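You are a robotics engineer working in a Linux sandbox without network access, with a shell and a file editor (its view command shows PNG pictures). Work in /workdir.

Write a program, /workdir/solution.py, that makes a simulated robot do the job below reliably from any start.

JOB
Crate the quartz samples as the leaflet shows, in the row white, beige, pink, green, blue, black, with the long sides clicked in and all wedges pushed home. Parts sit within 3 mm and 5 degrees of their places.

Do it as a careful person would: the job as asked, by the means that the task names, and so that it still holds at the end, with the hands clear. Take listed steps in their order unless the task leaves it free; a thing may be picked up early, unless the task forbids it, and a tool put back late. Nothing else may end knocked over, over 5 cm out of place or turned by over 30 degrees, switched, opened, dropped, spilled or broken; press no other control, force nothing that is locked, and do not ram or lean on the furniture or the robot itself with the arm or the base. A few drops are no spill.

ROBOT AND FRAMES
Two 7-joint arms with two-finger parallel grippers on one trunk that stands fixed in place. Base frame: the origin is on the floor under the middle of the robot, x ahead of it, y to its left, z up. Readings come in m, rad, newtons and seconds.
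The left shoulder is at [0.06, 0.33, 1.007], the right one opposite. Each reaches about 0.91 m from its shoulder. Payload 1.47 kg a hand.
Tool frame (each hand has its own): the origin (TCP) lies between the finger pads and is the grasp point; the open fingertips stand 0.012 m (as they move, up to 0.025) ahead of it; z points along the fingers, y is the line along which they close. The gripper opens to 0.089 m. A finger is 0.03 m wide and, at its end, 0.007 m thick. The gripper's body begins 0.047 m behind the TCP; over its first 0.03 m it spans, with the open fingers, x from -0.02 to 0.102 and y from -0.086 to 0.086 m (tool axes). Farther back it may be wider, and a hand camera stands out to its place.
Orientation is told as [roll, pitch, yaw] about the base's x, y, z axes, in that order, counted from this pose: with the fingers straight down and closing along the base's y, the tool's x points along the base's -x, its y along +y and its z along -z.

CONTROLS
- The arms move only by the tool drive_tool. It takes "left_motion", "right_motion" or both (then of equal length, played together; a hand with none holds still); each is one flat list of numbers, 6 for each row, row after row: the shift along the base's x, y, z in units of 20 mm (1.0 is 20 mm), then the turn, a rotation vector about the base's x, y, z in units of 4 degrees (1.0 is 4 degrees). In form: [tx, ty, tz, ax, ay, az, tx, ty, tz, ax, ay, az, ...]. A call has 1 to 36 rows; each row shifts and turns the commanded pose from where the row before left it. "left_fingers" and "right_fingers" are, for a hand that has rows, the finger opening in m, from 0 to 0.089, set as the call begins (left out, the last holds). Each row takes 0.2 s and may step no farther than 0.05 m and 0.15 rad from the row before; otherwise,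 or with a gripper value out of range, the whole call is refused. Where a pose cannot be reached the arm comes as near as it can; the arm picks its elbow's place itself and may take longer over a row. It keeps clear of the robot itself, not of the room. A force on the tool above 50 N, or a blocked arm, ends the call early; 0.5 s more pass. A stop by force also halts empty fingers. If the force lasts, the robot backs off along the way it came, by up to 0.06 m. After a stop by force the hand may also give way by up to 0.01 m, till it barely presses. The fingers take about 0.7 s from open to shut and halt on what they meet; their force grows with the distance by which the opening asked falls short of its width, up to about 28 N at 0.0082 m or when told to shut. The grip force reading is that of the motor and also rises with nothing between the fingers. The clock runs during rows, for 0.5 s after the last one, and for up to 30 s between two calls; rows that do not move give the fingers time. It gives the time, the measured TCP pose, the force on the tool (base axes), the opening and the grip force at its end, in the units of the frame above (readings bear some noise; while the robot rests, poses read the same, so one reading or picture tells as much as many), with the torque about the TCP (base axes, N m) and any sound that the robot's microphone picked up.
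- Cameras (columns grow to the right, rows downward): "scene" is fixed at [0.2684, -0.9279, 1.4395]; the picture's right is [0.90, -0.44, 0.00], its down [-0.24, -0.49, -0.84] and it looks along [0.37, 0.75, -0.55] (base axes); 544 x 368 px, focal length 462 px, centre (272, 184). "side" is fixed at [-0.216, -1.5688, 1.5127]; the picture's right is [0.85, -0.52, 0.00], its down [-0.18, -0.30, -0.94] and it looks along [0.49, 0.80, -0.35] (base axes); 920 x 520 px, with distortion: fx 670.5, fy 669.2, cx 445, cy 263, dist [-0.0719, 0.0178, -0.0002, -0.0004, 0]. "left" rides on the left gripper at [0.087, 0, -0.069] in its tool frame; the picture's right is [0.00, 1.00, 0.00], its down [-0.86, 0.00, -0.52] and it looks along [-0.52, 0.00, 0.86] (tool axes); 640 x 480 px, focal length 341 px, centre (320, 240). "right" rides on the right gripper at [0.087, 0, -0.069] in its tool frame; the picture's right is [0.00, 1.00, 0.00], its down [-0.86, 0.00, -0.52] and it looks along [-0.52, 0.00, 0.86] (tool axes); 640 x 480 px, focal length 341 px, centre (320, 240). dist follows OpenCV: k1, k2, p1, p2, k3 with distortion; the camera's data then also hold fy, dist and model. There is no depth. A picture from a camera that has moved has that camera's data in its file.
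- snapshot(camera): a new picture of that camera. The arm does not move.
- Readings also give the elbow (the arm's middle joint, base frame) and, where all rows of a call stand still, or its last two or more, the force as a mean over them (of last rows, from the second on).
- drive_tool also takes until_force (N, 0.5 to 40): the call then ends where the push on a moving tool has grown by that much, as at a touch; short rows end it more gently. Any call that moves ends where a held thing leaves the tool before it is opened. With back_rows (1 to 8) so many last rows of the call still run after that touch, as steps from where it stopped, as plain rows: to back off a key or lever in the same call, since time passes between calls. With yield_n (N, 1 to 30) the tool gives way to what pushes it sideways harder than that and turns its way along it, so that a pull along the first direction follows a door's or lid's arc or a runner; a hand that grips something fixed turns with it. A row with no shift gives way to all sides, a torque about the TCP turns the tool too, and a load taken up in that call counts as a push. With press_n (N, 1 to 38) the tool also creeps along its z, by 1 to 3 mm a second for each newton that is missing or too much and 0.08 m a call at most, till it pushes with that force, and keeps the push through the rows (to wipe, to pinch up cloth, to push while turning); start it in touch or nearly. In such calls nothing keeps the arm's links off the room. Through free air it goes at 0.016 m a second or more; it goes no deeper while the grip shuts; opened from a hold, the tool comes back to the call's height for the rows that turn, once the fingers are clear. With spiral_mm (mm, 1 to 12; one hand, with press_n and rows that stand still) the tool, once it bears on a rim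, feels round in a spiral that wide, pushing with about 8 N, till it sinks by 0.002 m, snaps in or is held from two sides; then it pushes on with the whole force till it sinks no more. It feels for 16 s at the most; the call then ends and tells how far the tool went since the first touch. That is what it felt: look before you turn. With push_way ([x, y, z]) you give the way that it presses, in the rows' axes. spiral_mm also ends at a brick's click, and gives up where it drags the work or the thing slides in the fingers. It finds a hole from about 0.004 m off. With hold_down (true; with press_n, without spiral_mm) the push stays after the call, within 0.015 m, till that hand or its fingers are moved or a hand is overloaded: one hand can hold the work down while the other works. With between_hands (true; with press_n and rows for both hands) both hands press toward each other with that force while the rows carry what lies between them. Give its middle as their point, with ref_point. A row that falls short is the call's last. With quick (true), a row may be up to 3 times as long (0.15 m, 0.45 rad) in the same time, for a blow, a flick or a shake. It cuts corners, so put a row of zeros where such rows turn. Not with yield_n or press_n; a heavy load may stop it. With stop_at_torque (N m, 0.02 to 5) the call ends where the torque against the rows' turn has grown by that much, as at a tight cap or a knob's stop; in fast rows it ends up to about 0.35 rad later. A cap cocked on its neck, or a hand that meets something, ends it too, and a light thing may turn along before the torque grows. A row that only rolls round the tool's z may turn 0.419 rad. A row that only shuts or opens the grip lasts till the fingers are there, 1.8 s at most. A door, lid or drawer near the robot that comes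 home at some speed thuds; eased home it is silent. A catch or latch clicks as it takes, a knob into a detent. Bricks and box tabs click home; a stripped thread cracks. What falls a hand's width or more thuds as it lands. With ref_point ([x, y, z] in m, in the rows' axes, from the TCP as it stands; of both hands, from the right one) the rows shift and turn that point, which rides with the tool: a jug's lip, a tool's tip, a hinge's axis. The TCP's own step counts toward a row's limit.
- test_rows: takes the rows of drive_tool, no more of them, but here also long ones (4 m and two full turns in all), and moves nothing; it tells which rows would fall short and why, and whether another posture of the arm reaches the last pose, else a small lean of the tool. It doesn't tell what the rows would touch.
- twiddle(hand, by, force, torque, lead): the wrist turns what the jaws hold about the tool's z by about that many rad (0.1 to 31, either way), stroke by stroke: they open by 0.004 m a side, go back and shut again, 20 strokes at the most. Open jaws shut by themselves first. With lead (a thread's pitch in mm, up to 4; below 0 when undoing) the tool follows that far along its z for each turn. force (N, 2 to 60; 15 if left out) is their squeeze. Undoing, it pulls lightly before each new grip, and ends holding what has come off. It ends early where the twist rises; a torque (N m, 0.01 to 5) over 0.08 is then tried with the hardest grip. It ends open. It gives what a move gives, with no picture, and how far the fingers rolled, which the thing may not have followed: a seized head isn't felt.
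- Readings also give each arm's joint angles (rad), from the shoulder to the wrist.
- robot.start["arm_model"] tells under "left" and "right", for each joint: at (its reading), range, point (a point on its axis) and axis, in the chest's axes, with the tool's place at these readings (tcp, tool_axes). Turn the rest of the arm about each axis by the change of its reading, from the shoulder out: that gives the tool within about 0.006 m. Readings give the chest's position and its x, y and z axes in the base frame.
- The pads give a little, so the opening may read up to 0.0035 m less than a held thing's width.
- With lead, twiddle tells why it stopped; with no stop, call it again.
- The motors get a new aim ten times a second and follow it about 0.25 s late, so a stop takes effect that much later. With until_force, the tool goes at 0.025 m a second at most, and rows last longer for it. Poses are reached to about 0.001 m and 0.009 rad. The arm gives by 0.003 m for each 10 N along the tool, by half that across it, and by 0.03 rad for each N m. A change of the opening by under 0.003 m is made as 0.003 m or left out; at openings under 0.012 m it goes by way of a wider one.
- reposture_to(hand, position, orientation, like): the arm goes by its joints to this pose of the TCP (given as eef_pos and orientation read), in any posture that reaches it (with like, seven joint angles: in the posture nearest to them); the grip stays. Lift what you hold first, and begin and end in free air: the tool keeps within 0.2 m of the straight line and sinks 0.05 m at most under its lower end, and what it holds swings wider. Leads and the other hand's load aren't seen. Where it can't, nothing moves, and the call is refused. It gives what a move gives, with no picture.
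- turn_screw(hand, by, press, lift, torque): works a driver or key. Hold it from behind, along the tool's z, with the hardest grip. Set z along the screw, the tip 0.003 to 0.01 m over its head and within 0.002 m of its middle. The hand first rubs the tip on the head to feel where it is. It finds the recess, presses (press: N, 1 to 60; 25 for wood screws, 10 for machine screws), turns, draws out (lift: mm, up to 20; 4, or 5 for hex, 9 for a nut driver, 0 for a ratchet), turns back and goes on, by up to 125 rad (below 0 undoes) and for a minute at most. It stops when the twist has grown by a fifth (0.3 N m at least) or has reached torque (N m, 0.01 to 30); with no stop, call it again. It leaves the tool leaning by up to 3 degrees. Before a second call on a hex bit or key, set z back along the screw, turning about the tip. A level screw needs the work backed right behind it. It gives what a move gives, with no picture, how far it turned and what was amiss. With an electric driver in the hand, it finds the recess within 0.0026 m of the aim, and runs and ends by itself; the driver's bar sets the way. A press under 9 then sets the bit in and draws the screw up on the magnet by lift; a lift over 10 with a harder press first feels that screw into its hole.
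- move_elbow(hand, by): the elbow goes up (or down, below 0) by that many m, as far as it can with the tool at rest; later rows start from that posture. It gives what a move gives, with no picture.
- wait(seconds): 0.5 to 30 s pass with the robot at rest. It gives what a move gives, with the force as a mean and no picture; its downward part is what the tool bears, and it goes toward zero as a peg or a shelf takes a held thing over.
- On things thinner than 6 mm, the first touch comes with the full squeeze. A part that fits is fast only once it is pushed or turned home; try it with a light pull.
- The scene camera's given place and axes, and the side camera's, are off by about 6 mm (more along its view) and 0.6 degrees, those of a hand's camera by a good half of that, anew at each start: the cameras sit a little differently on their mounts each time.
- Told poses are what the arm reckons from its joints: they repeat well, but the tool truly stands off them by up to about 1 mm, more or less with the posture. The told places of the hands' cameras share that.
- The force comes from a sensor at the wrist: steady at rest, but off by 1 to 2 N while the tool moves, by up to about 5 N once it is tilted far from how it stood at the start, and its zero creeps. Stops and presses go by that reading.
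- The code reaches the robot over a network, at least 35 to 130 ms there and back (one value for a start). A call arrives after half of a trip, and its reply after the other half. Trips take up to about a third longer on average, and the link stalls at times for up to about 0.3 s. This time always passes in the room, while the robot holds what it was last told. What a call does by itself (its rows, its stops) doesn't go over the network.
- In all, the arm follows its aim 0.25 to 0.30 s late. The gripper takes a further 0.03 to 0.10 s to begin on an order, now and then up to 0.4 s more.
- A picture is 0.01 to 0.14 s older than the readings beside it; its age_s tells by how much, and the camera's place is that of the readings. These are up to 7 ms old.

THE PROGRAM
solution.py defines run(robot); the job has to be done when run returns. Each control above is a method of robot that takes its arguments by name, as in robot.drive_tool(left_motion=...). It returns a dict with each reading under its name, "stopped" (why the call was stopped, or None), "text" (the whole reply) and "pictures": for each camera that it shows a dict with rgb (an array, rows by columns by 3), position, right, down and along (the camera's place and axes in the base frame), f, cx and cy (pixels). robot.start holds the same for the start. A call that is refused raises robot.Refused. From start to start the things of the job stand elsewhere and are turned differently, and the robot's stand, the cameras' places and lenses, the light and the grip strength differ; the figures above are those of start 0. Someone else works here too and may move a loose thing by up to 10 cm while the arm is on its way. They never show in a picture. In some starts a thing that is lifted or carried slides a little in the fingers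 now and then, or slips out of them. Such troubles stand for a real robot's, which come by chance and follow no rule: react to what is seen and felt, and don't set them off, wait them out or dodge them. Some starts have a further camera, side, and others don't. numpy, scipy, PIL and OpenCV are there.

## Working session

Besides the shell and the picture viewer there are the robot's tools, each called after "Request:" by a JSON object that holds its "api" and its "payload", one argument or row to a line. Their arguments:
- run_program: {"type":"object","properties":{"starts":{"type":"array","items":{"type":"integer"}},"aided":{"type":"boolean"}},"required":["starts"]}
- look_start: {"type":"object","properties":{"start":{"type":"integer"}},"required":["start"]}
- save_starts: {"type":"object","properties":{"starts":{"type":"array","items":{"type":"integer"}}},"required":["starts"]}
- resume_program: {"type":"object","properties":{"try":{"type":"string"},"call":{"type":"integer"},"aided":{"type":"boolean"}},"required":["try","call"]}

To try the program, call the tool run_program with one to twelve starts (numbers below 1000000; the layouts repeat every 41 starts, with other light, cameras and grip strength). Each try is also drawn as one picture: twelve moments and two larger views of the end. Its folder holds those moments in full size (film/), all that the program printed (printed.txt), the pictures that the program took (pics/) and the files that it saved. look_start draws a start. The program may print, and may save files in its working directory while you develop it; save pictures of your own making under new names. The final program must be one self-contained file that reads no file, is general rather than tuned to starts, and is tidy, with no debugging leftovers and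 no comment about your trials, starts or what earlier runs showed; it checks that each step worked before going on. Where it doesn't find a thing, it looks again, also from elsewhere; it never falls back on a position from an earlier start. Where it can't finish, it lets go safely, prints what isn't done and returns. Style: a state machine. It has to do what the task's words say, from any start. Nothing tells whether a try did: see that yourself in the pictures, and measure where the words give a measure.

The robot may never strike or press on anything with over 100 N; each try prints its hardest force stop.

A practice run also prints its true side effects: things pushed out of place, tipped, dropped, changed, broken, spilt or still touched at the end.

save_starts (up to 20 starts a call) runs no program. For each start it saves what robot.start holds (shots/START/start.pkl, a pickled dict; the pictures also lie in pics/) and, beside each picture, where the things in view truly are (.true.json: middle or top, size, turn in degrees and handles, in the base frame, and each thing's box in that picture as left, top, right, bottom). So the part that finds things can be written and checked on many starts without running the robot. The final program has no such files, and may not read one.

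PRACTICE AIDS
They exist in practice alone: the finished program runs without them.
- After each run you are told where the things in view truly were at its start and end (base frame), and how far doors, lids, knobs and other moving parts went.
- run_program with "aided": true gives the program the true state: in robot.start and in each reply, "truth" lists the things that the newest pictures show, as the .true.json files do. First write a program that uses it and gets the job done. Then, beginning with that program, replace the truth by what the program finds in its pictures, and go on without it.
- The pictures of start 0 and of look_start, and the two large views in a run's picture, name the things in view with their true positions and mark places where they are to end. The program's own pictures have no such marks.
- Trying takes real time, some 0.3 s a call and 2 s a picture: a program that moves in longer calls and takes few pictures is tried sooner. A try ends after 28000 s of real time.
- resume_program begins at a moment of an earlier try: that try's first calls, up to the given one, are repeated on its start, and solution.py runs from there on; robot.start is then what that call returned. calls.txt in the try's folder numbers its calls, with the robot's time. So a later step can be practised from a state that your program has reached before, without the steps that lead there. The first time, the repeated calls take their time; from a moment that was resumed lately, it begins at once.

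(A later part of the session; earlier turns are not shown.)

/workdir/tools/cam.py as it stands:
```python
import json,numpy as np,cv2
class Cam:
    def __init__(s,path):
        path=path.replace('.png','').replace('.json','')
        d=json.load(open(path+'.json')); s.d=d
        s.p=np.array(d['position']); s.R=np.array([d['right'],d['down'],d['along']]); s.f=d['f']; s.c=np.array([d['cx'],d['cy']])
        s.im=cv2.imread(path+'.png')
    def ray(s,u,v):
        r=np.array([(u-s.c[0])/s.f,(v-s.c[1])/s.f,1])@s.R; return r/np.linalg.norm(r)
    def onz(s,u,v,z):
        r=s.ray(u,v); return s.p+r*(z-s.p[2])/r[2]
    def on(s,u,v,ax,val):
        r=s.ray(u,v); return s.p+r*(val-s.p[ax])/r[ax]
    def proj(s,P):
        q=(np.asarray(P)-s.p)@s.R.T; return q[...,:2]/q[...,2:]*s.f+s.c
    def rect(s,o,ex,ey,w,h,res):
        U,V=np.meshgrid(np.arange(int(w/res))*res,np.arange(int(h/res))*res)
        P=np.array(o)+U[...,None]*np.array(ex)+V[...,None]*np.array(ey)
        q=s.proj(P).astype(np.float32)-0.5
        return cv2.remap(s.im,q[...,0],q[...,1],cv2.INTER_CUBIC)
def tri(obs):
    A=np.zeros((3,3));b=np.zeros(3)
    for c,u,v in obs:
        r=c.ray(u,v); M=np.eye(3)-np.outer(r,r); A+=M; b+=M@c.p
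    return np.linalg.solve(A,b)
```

View /workdir/view/m.png

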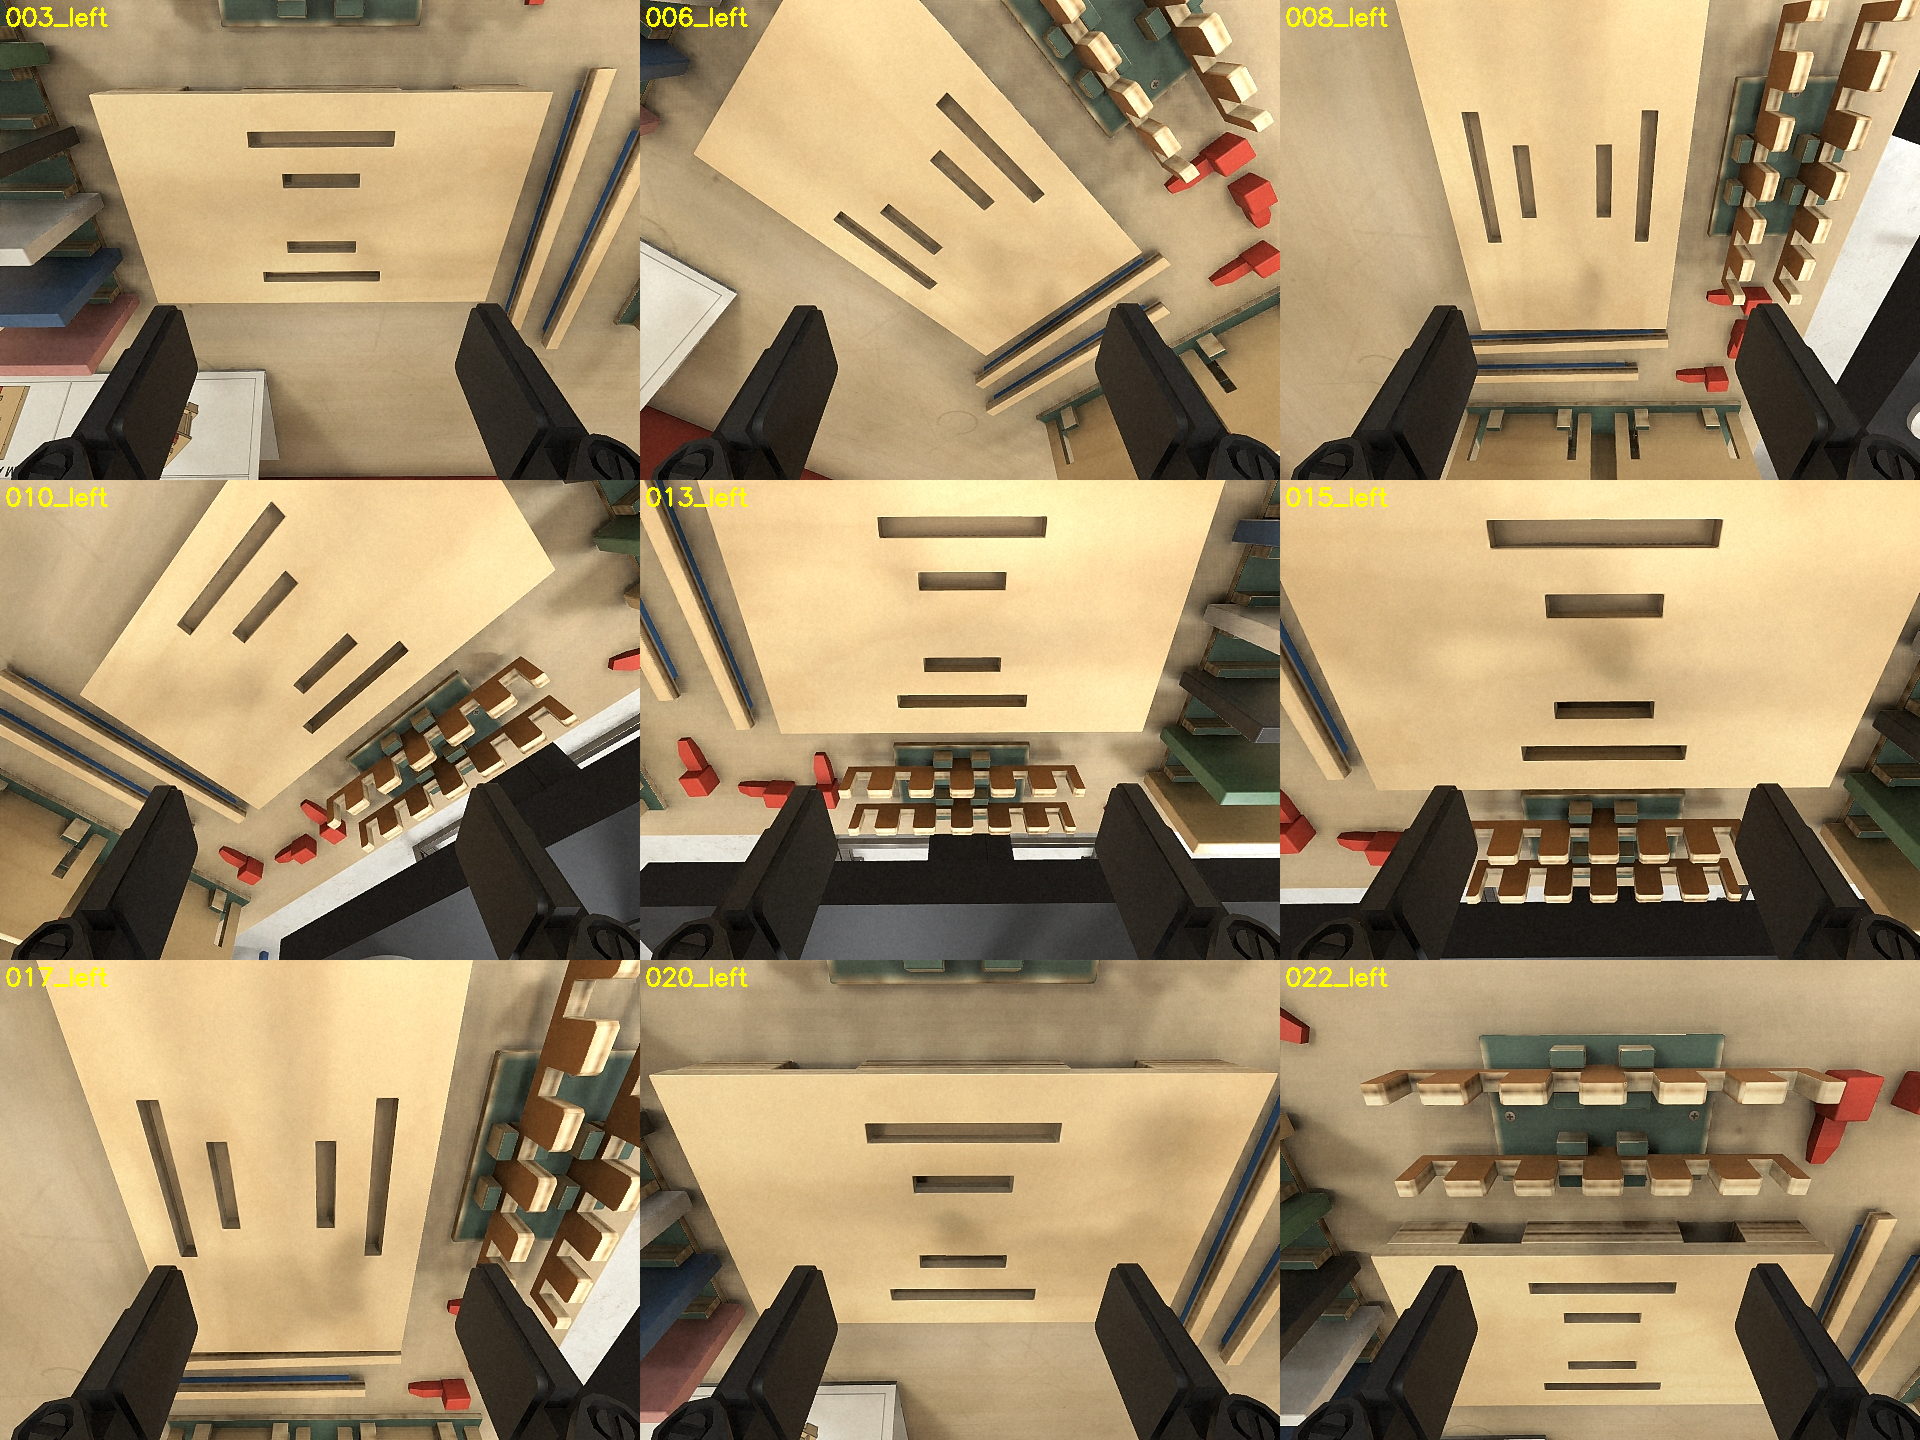

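View /workdir/view/m2.png

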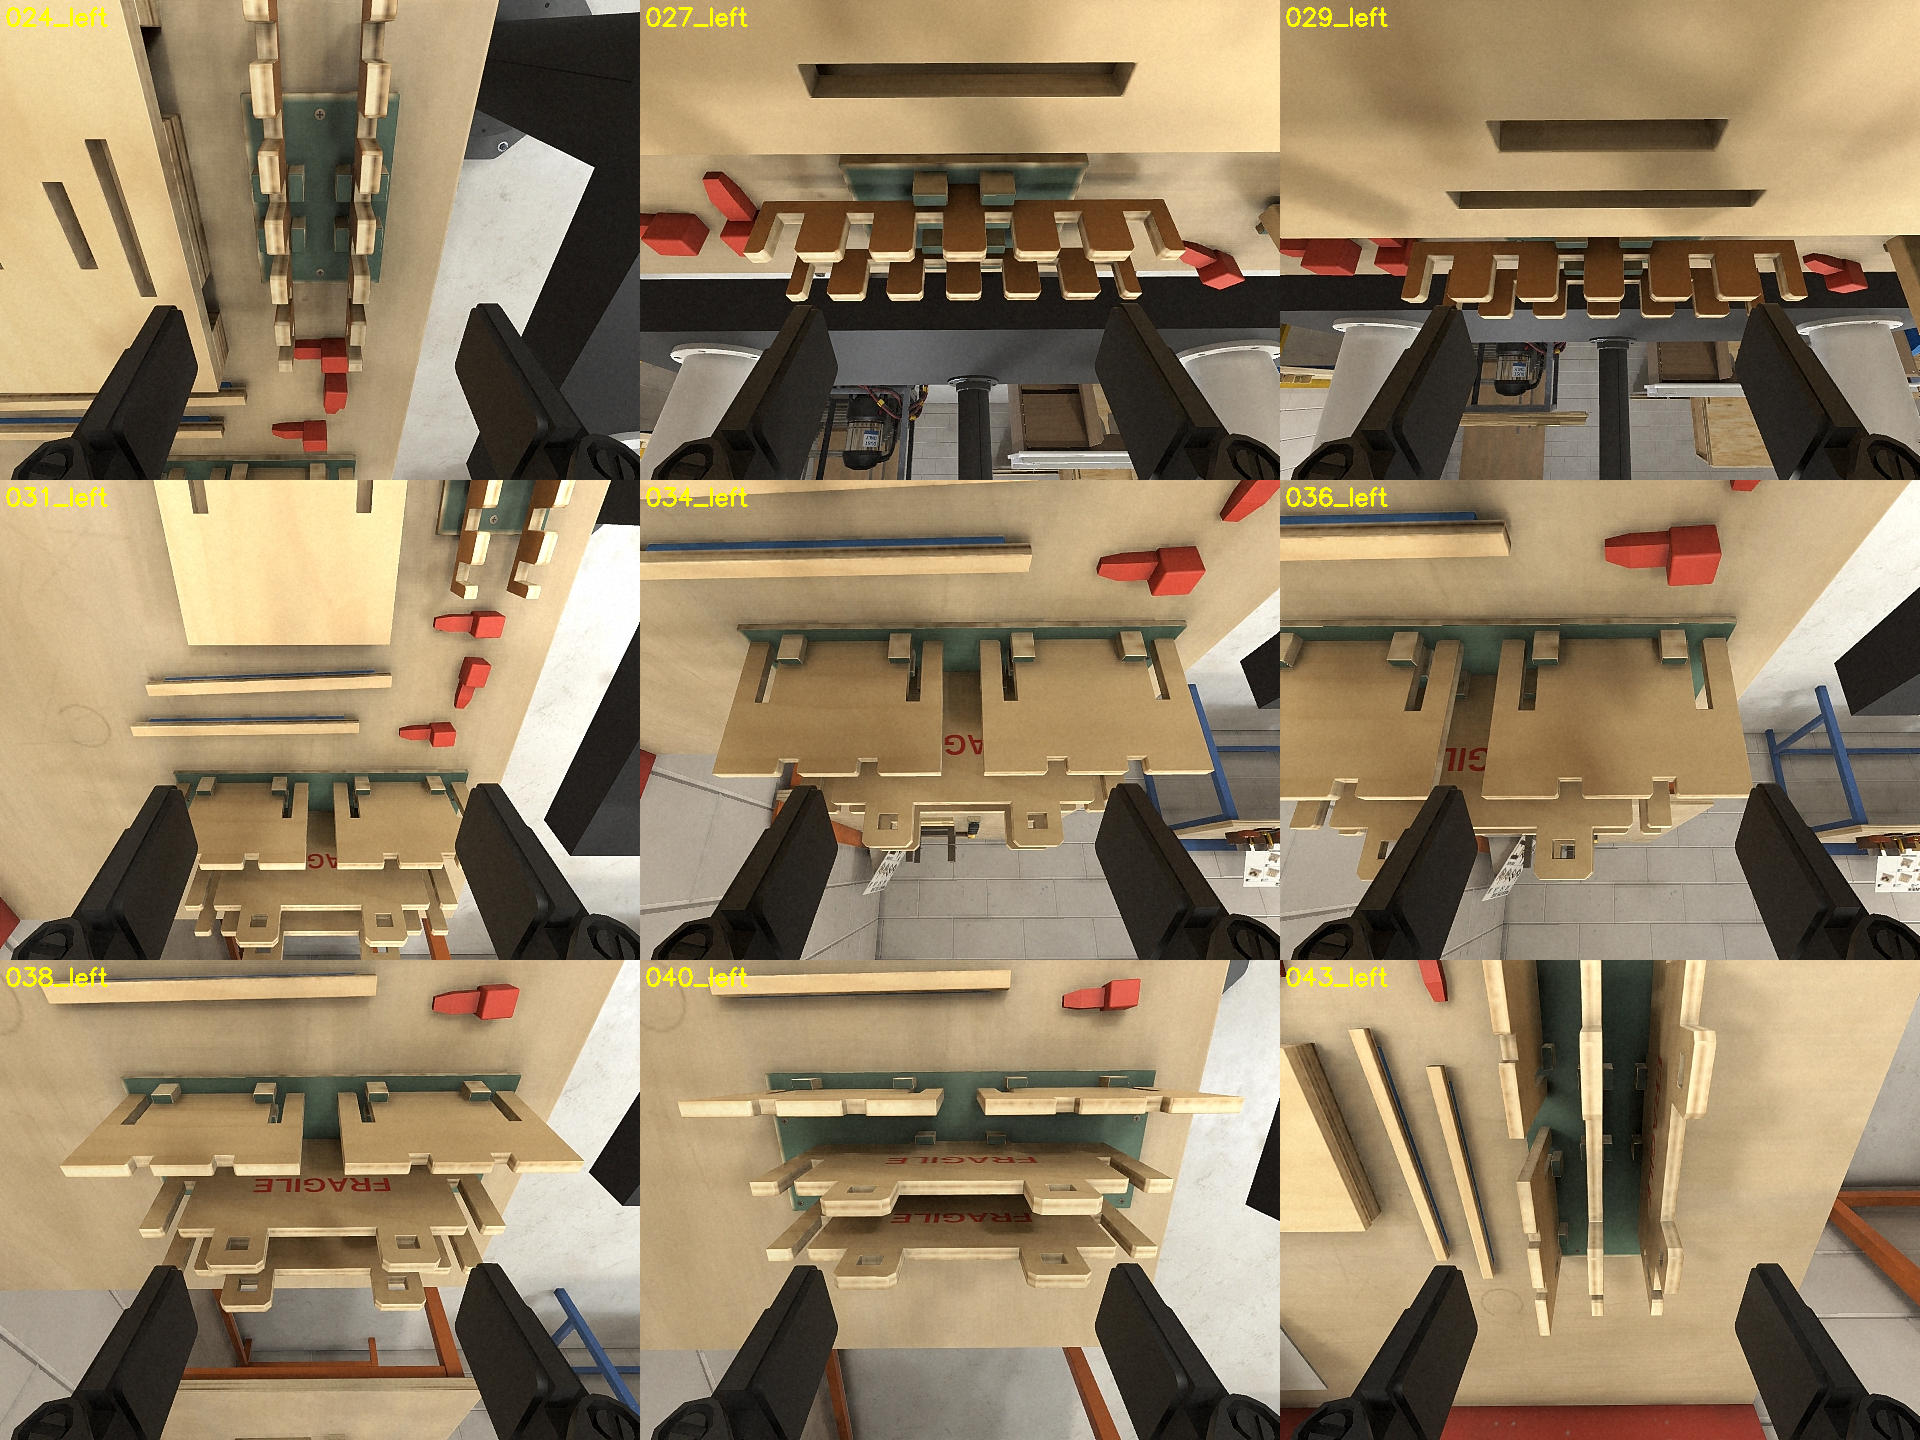

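View /workdir/view/m3.png

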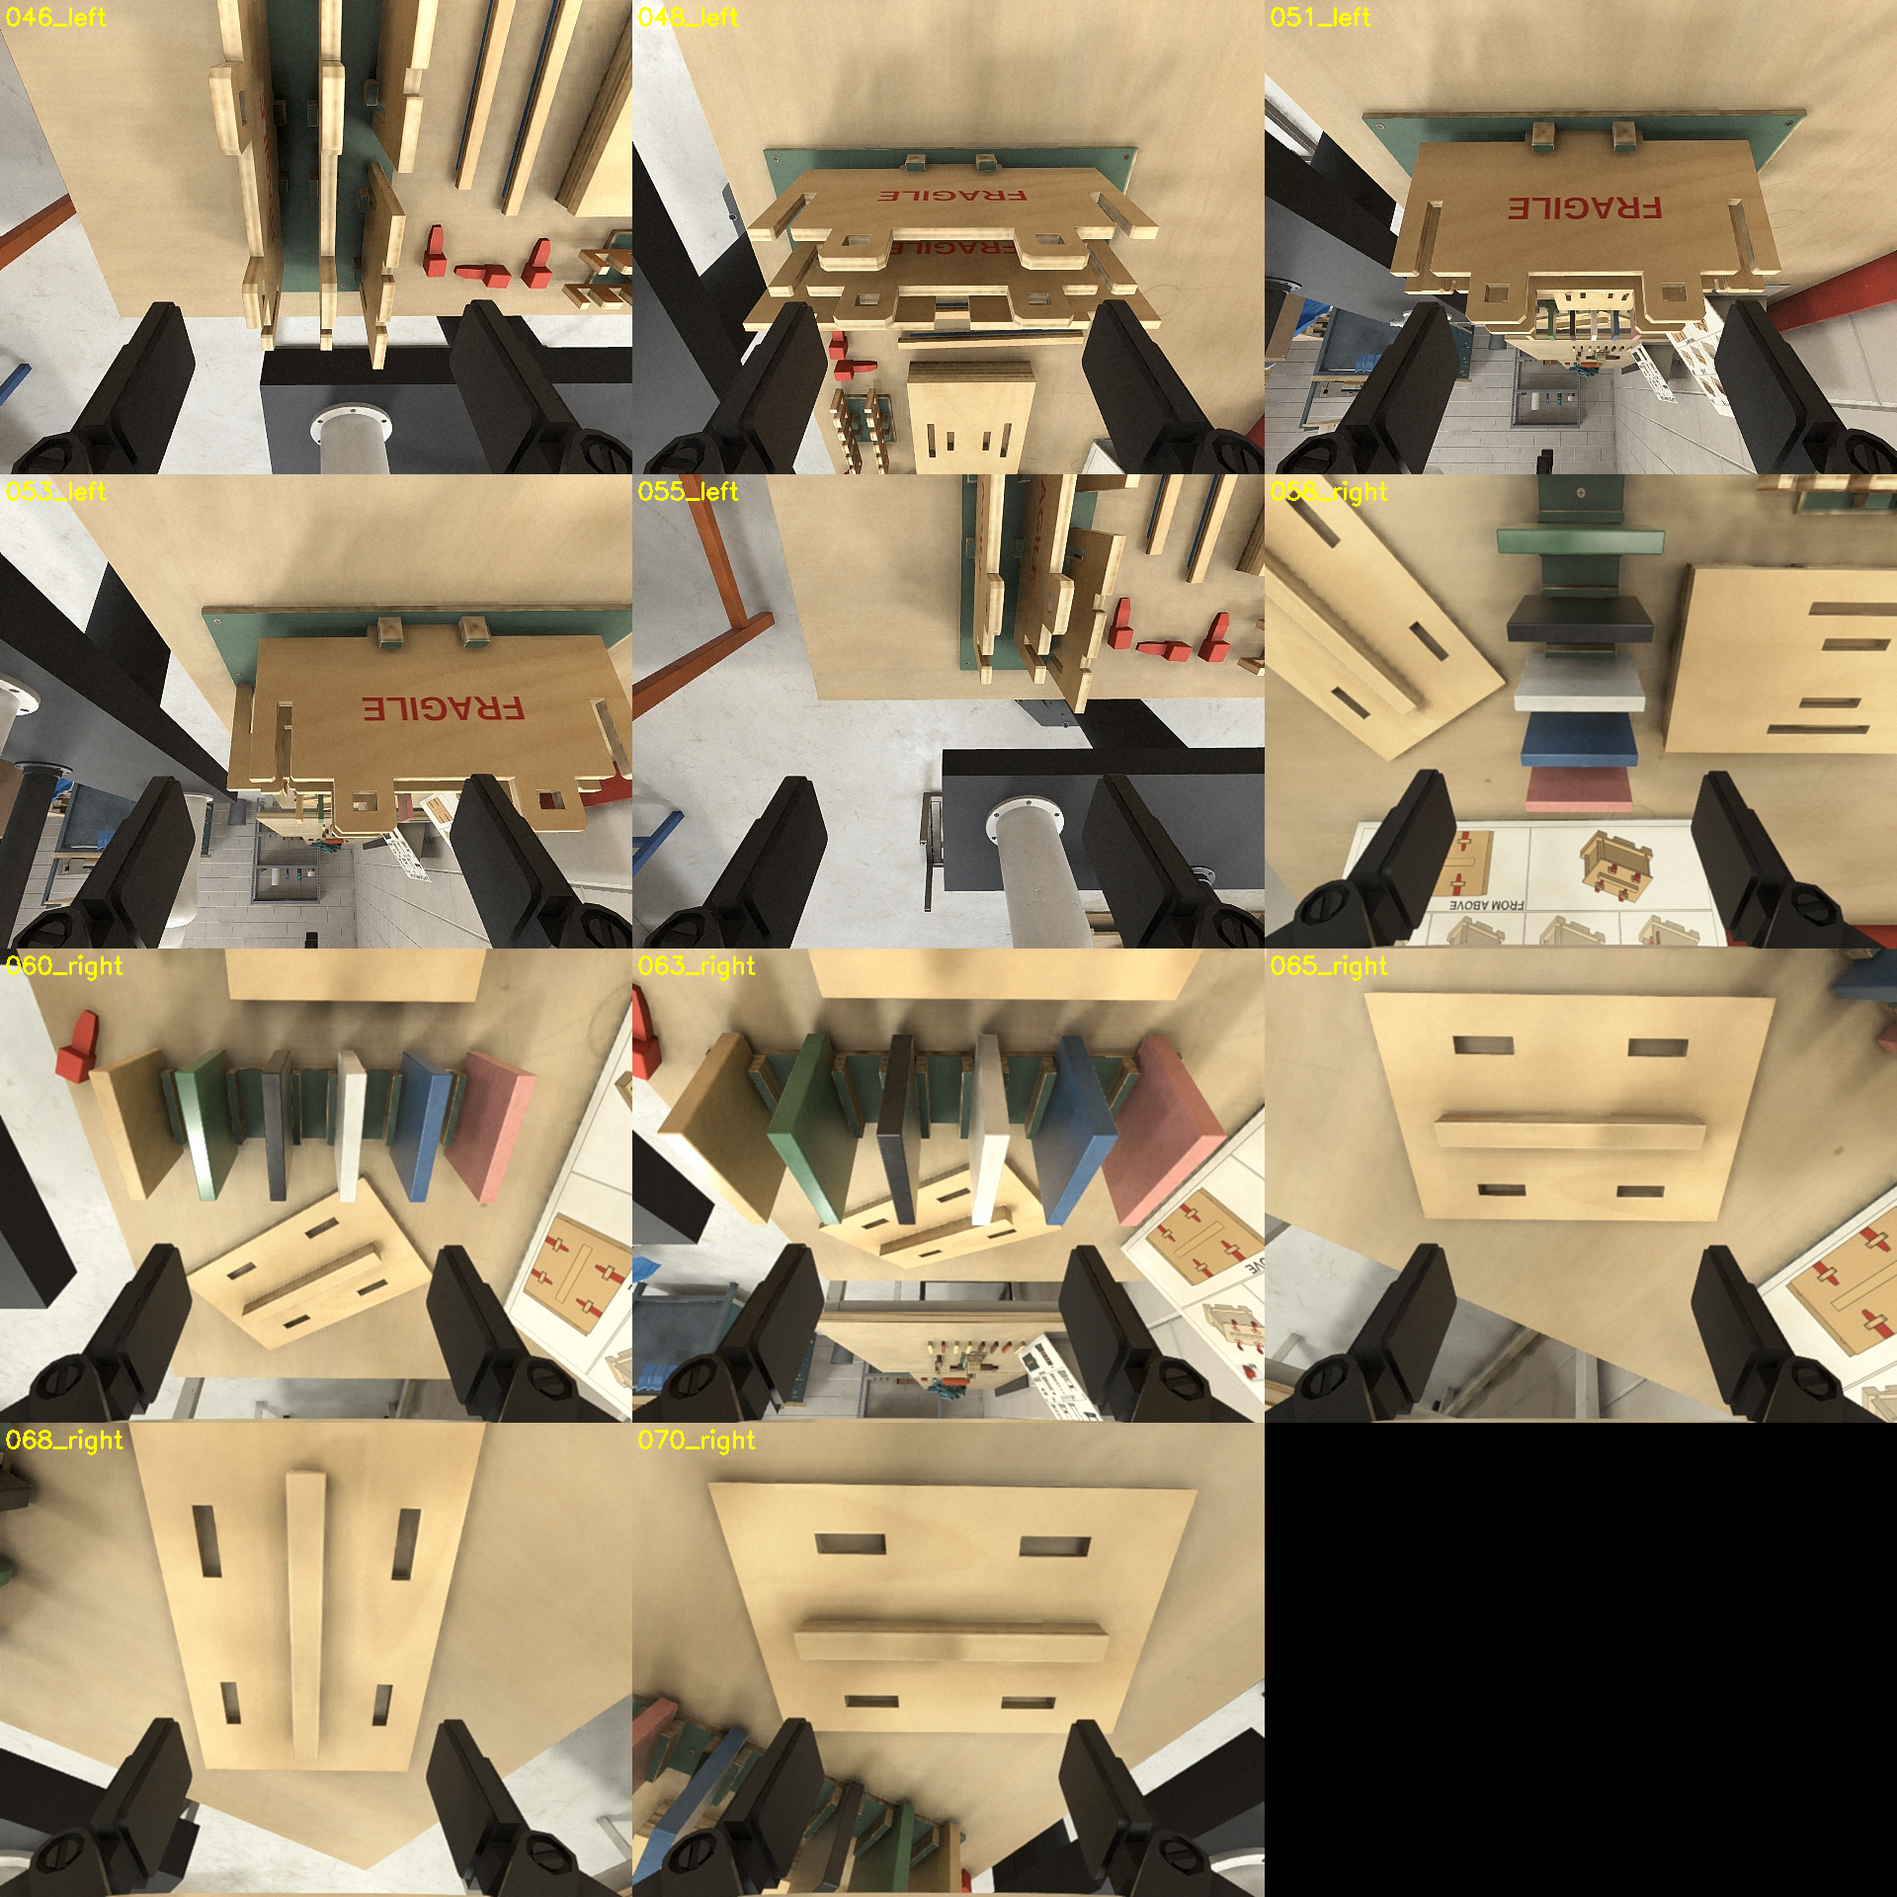

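```bash
cd /workdir; cat > tools/calib0.py <<'E'
import sys,glob; sys.path.insert(0,'tools')
from cam import *
from scipy.optimize import least_squares
from scipy.spatial.transform import Rotation as Rot
from scipy.ndimage import map_coordinates
D='runs/005_start8/pics/'
cams={n:Cam(D+f'{n:03d}_left') for n in (3,6,8,10,13,15,17,20,22,24,27,29,31)}
a,b=cams[3],cams[13]
print(tri([(a,248,131),(b,1027-640,707-480)]),tri([(a,395,131),(b,898-640,707-480)]),tri([(a,264,281),(b,1047-640,516-480)]))
print(tri([(a,90,95),(b,1144-640,731-480)]),tri([(a,553,92),(b,779-640,733-480)]))
print(tri([(a,283,174),(b,1001-640,671-480)]),tri([(a,360,187),(b,924-640,658-480)]))
print(a.d)
E
python3 tools/calib0.py
```

```text
[ 0.46525969 -0.02820303  0.7714025 ] [0.46499992 0.06526551 0.77166274] [ 0.58513246 -0.0276736   0.77034349]
[ 0.44424986 -0.12071026  0.77076556] [0.44233274 0.15731041 0.77176026]
[ 0.493518   -0.0075072   0.77149454] [0.50268714 0.04494198 0.77143954]
{'position': [0.4132, 0.0197, 0.9906], 'right': [0.0005, 1.0, -0.0004], 'down': [0.8566, -0.0001, 0.516], 'along': [0.516, -0.0006, -0.8566], 'f': 340.6, 'cx': 320.0, 'cy': 240.0, 'age_s': 0.025}
```

```bash
cd /workdir; cat > tools/calib1.py <<'E'
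import sys,glob; sys.path.insert(0,'tools')
from cam import *
from scipy.optimize import least_squares
from scipy.spatial.transform import Rotation as Rot
from scipy.ndimage import map_coordinates
D='runs/005_start8/pics/'
cams={n:Cam(D+f'{n:03d}_left') for n in (3,6,8,10,13,15,17,20,22,24,27,29,31)}
names='cx cy z yaw W L xo wo lo xi wi li tx ty tz rx ry rz df dcx dcy'.split()
x=np.array([0.525,0.02,0.771,0,0.164,0.28,0.0555,0.0096,0.0935,0.027,0.0096,0.052,0,0,0,0,0,0,0,0,0],float)
def edges(x):
    cx,cy,z,yaw,W,L,xo,wo,lo,xi,wi,li=x[:12]
    E=[]
    for (c,w,l) in ((0,W,L),(xo,wo,lo),(-xo,wo,lo),(xi,wi,li),(-xi,wi,li)):
        P=np.array([[c-w/2,-l/2],[c+w/2,-l/2],[c+w/2,l/2],[c-w/2,l/2]])
        for i in range(4):
            n=max(4,int(np.linalg.norm([[x0[4],0],[0,x0[5]]][i%2])*100)) if c==0 else (4 if i%2==0 else 12)
            t=np.linspace(0.2,0.8,n) if (c!=0 and i%2==0) else np.linspace(0.05,0.95,n)
            for tt in t: E.append((P[i]+(P[(i+1)%4]-P[i])*tt,P[(i+1)%4]-P[i]))
    P=np.array([e[0] for e in E]);T=np.array([e[1] for e in E]); T/=np.linalg.norm(T,axis=1)[:,None]
    R=np.array([[np.cos(yaw),-np.sin(yaw)],[np.sin(yaw),np.cos(yaw)]])
    return np.c_[P@R.T+[cx,cy],np.full(len(P),z)],np.c_[T@R.T,np.zeros(len(P))]
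x0=x.copy()
def proj(c,x,P):
    q=((P-c.p)@c.R.T-x[12:15])@Rot.from_rotvec(x[15:18]).as_matrix()
    return q[:,:2]/q[:,2:]*(c.f+x[18])+c.c-0.5+x[19:21],q[:,2]
def measure(c,x,rng):
    P,T=edges(x); u,d=proj(c,x,P); u2,_=proj(c,x,P+T*1e-3); t=u2-u; t/=np.linalg.norm(t,axis=1)[:,None]; n=np.c_[-t[:,1],t[:,0]]
    s=np.arange(-rng-1,rng+1.01,0.25)
    g=cv2.cvtColor(c.im,cv2.COLOR_BGR2GRAY).astype(float)
    prof=0
    for k in (-1,0,1):
        Q=u[:,None]+s[None,:,None]*n[:,None]+k*t[:,None]
        prof=prof+map_coordinates(g,[Q[...,1],Q[...,0]],order=3,mode='nearest')/3
    G=np.abs(prof[:,4:]-prof[:,:-4]); ss=s[2:-2]
    k=np.clip(G.argmax(1),1,len(ss)-2); i=np.arange(len(k))
    a,b,cc=G[i,k-1],G[i,k],G[i,k+1]
    off=ss[k]+0.25*np.clip(0.5*(a-cc)/(a-2*b+cc-1e-9),-1,1)
    ok=(b>12)&(d>0.03)&(u[:,0]>8)&(u[:,0]<632)&(u[:,1]>8)&(u[:,1]<472)&(prof.min(1)>0)&~((u[:,1]>295)&((u[:,0]<205)|(u[:,0]>450)))
    return ok,u+off[:,None]*n,n
free=list(range(18))+([18] if len(sys.argv)>1 else [])
for rng in (8,5,3,2,2):
    M={k:measure(c,x,rng) for k,c in cams.items()}
    def res(v,sep=False):
        y=x.copy(); y[free]=v; P,T=edges(y); out=[]
        for k,c in cams.items():
            ok,m,n=M[k]; out.append(((proj(c,y,P)[0]-m)*n).sum(1)[ok])
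        return out if sep else np.concatenate(out)
    r=least_squares(res,x[free],loss='cauchy',f_scale=0.5,x_scale='jac'); x[free]=r.x
    print(rng,len(r.fun),np.median(np.abs(r.fun)))
print({n:round(v,5) for n,v in zip(names,x.tolist())})
print([round(float(np.median(np.abs(o))),2) for o in res(x[free],True)])
np.save('tools/cal8_left.npy',x[12:18])
# per-view pallet offsets
for k,c in cams.items():
    ok,m,n=M[k]
    def r1(v):
        y=x.copy(); y[:4]+=v; return ((proj(c,y,edges(y)[0])[0]-m)*n).sum(1)[ok]
    r=least_squares(r1,np.zeros(4),loss='cauchy',f_scale=0.5,x_scale='jac'); print(k,np.round(r.x*1000,2),np.median(np.abs(r.fun)).round(2))
E
python3 tools/calib1.py f; python3 tools/calib1.py
```

```text
8 1940 0.15520654675283208
5 1969 0.15426462780908104
3 1968 0.15672319832259812
2 1968 0.1570138496674302
2 1968 0.1570122212807521
{'cx': 0.52418, 'cy': 0.01883, 'z': 0.77563, 'yaw': -0.00031, 'W': 0.15996, 'L': 0.26937, 'xo': 0.05342, 'wo': 0.00996, 'lo': 0.09097, 'xi': 0.02599, 'wi': 0.01007, 'li': 0.05105, 'tx': -0.0017, 'ty': -0.0002, 'tz': 0.003, 'rx': -0.00482, 'ry': -0.00099, 'rz': 0.00563, 'df': -1.06074, 'dcx': 0.0, 'dcy': 0.0}
[0.17, 0.08, 0.11, 0.16, 0.16, 0.19, 0.14, 0.19, 0.18, 0.24, 0.25, 0.39, 0.27]
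3 [ 0.01 -0.11 -0.05  0.32] 0.13
6 [-0.03  0.04  0.09  0.25] 0.07
8 [-0.04 -0.17  0.12 -0.25] 0.1
10 [-0.07  0.08  0.16 -0.03] 0.06
13 [ 0.07 -0.07  0.07  0.19] 0.14
15 [ 0.03  0.1  -0.06  0.05] 0.15
17 [0.   0.02 0.14 0.29] 0.11
20 [ 0.09  0.01 -0.15  0.26] 0.16
22 [ 0.39 -0.08 -0.32 -0.93] 0.16
24 [ 0.29  0.03 -0.59 -0.78] 0.24
27 [-0.02  0.02 -0.08 -0.22] 0.21
29 [0.28 0.01 0.22 2.09] 0.26
31 [ 0.02 -0.36  0.22 -0.66] 0.14
8 1940 0.16365220517955031
5 1968 0.15824917740614936
3 1969 0.15805344539373908
2 1969 0.15777289274199327
2 1969 0.1577340746871125
{'cx': 0.52418, 'cy': 0.01884, 'z': 0.77547, 'yaw': -0.00027, 'W': 0.15994, 'L': 0.26932, 'xo': 0.05342, 'wo': 0.00996, 'lo': 0.09099, 'xi': 0.02599, 'wi': 0.01007, 'li': 0.05106, 'tx': -0.00166, 'ty': -0.00034, 'tz': 0.00256, 'rx': -0.00518, 'ry': -0.00115, 'rz': 0.0056, 'df': 0.0, 'dcx': 0.0, 'dcy': 0.0}
[0.17, 0.07, 0.11, 0.18, 0.15, 0.22, 0.13, 0.17, 0.2, 0.21, 0.21, 0.58, 0.21]
3 [ 0.07 -0.13 -0.12  0.26] 0.13
6 [0.01 0.05 0.04 0.08] 0.07
8 [-0.04 -0.11  0.04 -0.24] 0.09
10 [-0.1   0.09  0.13  0.05] 0.06
13 [ 0.03 -0.08  0.04  0.1 ] 0.13
15 [0.09 0.1  0.01 0.02] 0.15
17 [-0.   -0.03  0.19  0.23] 0.11
20 [ 0.04  0.   -0.1   0.19] 0.15
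22 [ 0.53 -0.09 -0.47 -0.87] 0.16
24 [ 0.25 -0.01 -0.51 -0.38] 0.22
27 [ 0.14 -0.01  0.07 -0.35] 0.24
29 [ 0.55 -0.05  0.39  2.23] 0.3
31 [ 0.01 -0.24  0.15 -0.77] 0.12
```

```bash
cd /workdir; cat >> tools/cam.py <<'E'
from scipy.spatial.transform import Rotation as Rot
def fixed(c,cal):
    c.p=c.p+cal[:3]@c.R; c.R=Rot.from_rotvec(cal[3:]).as_matrix().T@c.R; return c
def grid(c,o,ex,ey,ur,vr,res=0.0002,step=10):
    """rectified picture with mm grid; u right, v up"""
    o=np.array(o,float);ex=np.array(ex,float);ey=np.array(ey,float)
    im=c.rect(o+ex*ur[0]/1000+ey*vr[1]/1000,ex,-ey,(ur[1]-ur[0])/1000,(vr[1]-vr[0])/1000,res).copy()
    ov=im.copy(); k=0.001/res
    for u in range(int(np.ceil(ur[0]/step))*step,int(ur[1]),step):
        X=int(round((u-ur[0])*k)); cv2.line(ov,(X,0),(X,im.shape[0]),(255,255,0),1); cv2.putText(im,str(u),(X+2,12),0,0.4,(0,0,0),3);cv2.putText(im,str(u),(X+2,12),0,0.4,(255,255,255),1)
    for v in range(int(np.ceil(vr[0]/step))*step,int(vr[1]),step):
        Y=int(round((vr[1]-v)*k)); cv2.line(ov,(0,Y),(im.shape[1],Y),(255,255,0),1); cv2.putText(im,str(v),(2,Y-2),0,0.4,(0,0,0),3);cv2.putText(im,str(v),(2,Y-2),0,0.4,(255,255,255),1)
    return cv2.addWeighted(im,0.7,ov,0.3,0)
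E
python3 - <<'E'
import sys; sys.path.insert(0,'tools')
from cam import *
cal=np.load('tools/cal8_left.npy')
C=lambda n: fixed(Cam(f'runs/005_start8/pics/{n:03d}_left'),cal)
dx,dy=-0.0008,-0.0012
a=grid(C(27),[0.394+0.0045+dx,0.02+dy,0.7455],[0,1,0],[0,0,1],(-110,110),(-10,55),0.000125)
b=grid(C(34),[0.412+dx,0.33-0.0045+dy,0.7455],[1,0,0],[0,0,1],(-110,110),(-10,120),0.000125)
cv2.imwrite('view/m.png',np.vstack([a,b]))
c=C(43); print(c.onz(1590-1280,1100-960,0.85),c.onz(1697-1280,1070-960,0.88))
print(tri([(C(40),1172-640,1185-960),(C(48),776-640,290)]))
cv2.imwrite('view/m2.png',grid(C(51),[0.5+dx,0.43+0.0045+dy,0.7455],[1,0,0],[0,0,1],(-140,140),(-10,170),0.00016))
E
```

```text
[0.46304138 0.37196756 0.85      ] [0.44256974 0.420193   0.88      ]
[0.37121527 0.37462471 0.85627498]
```

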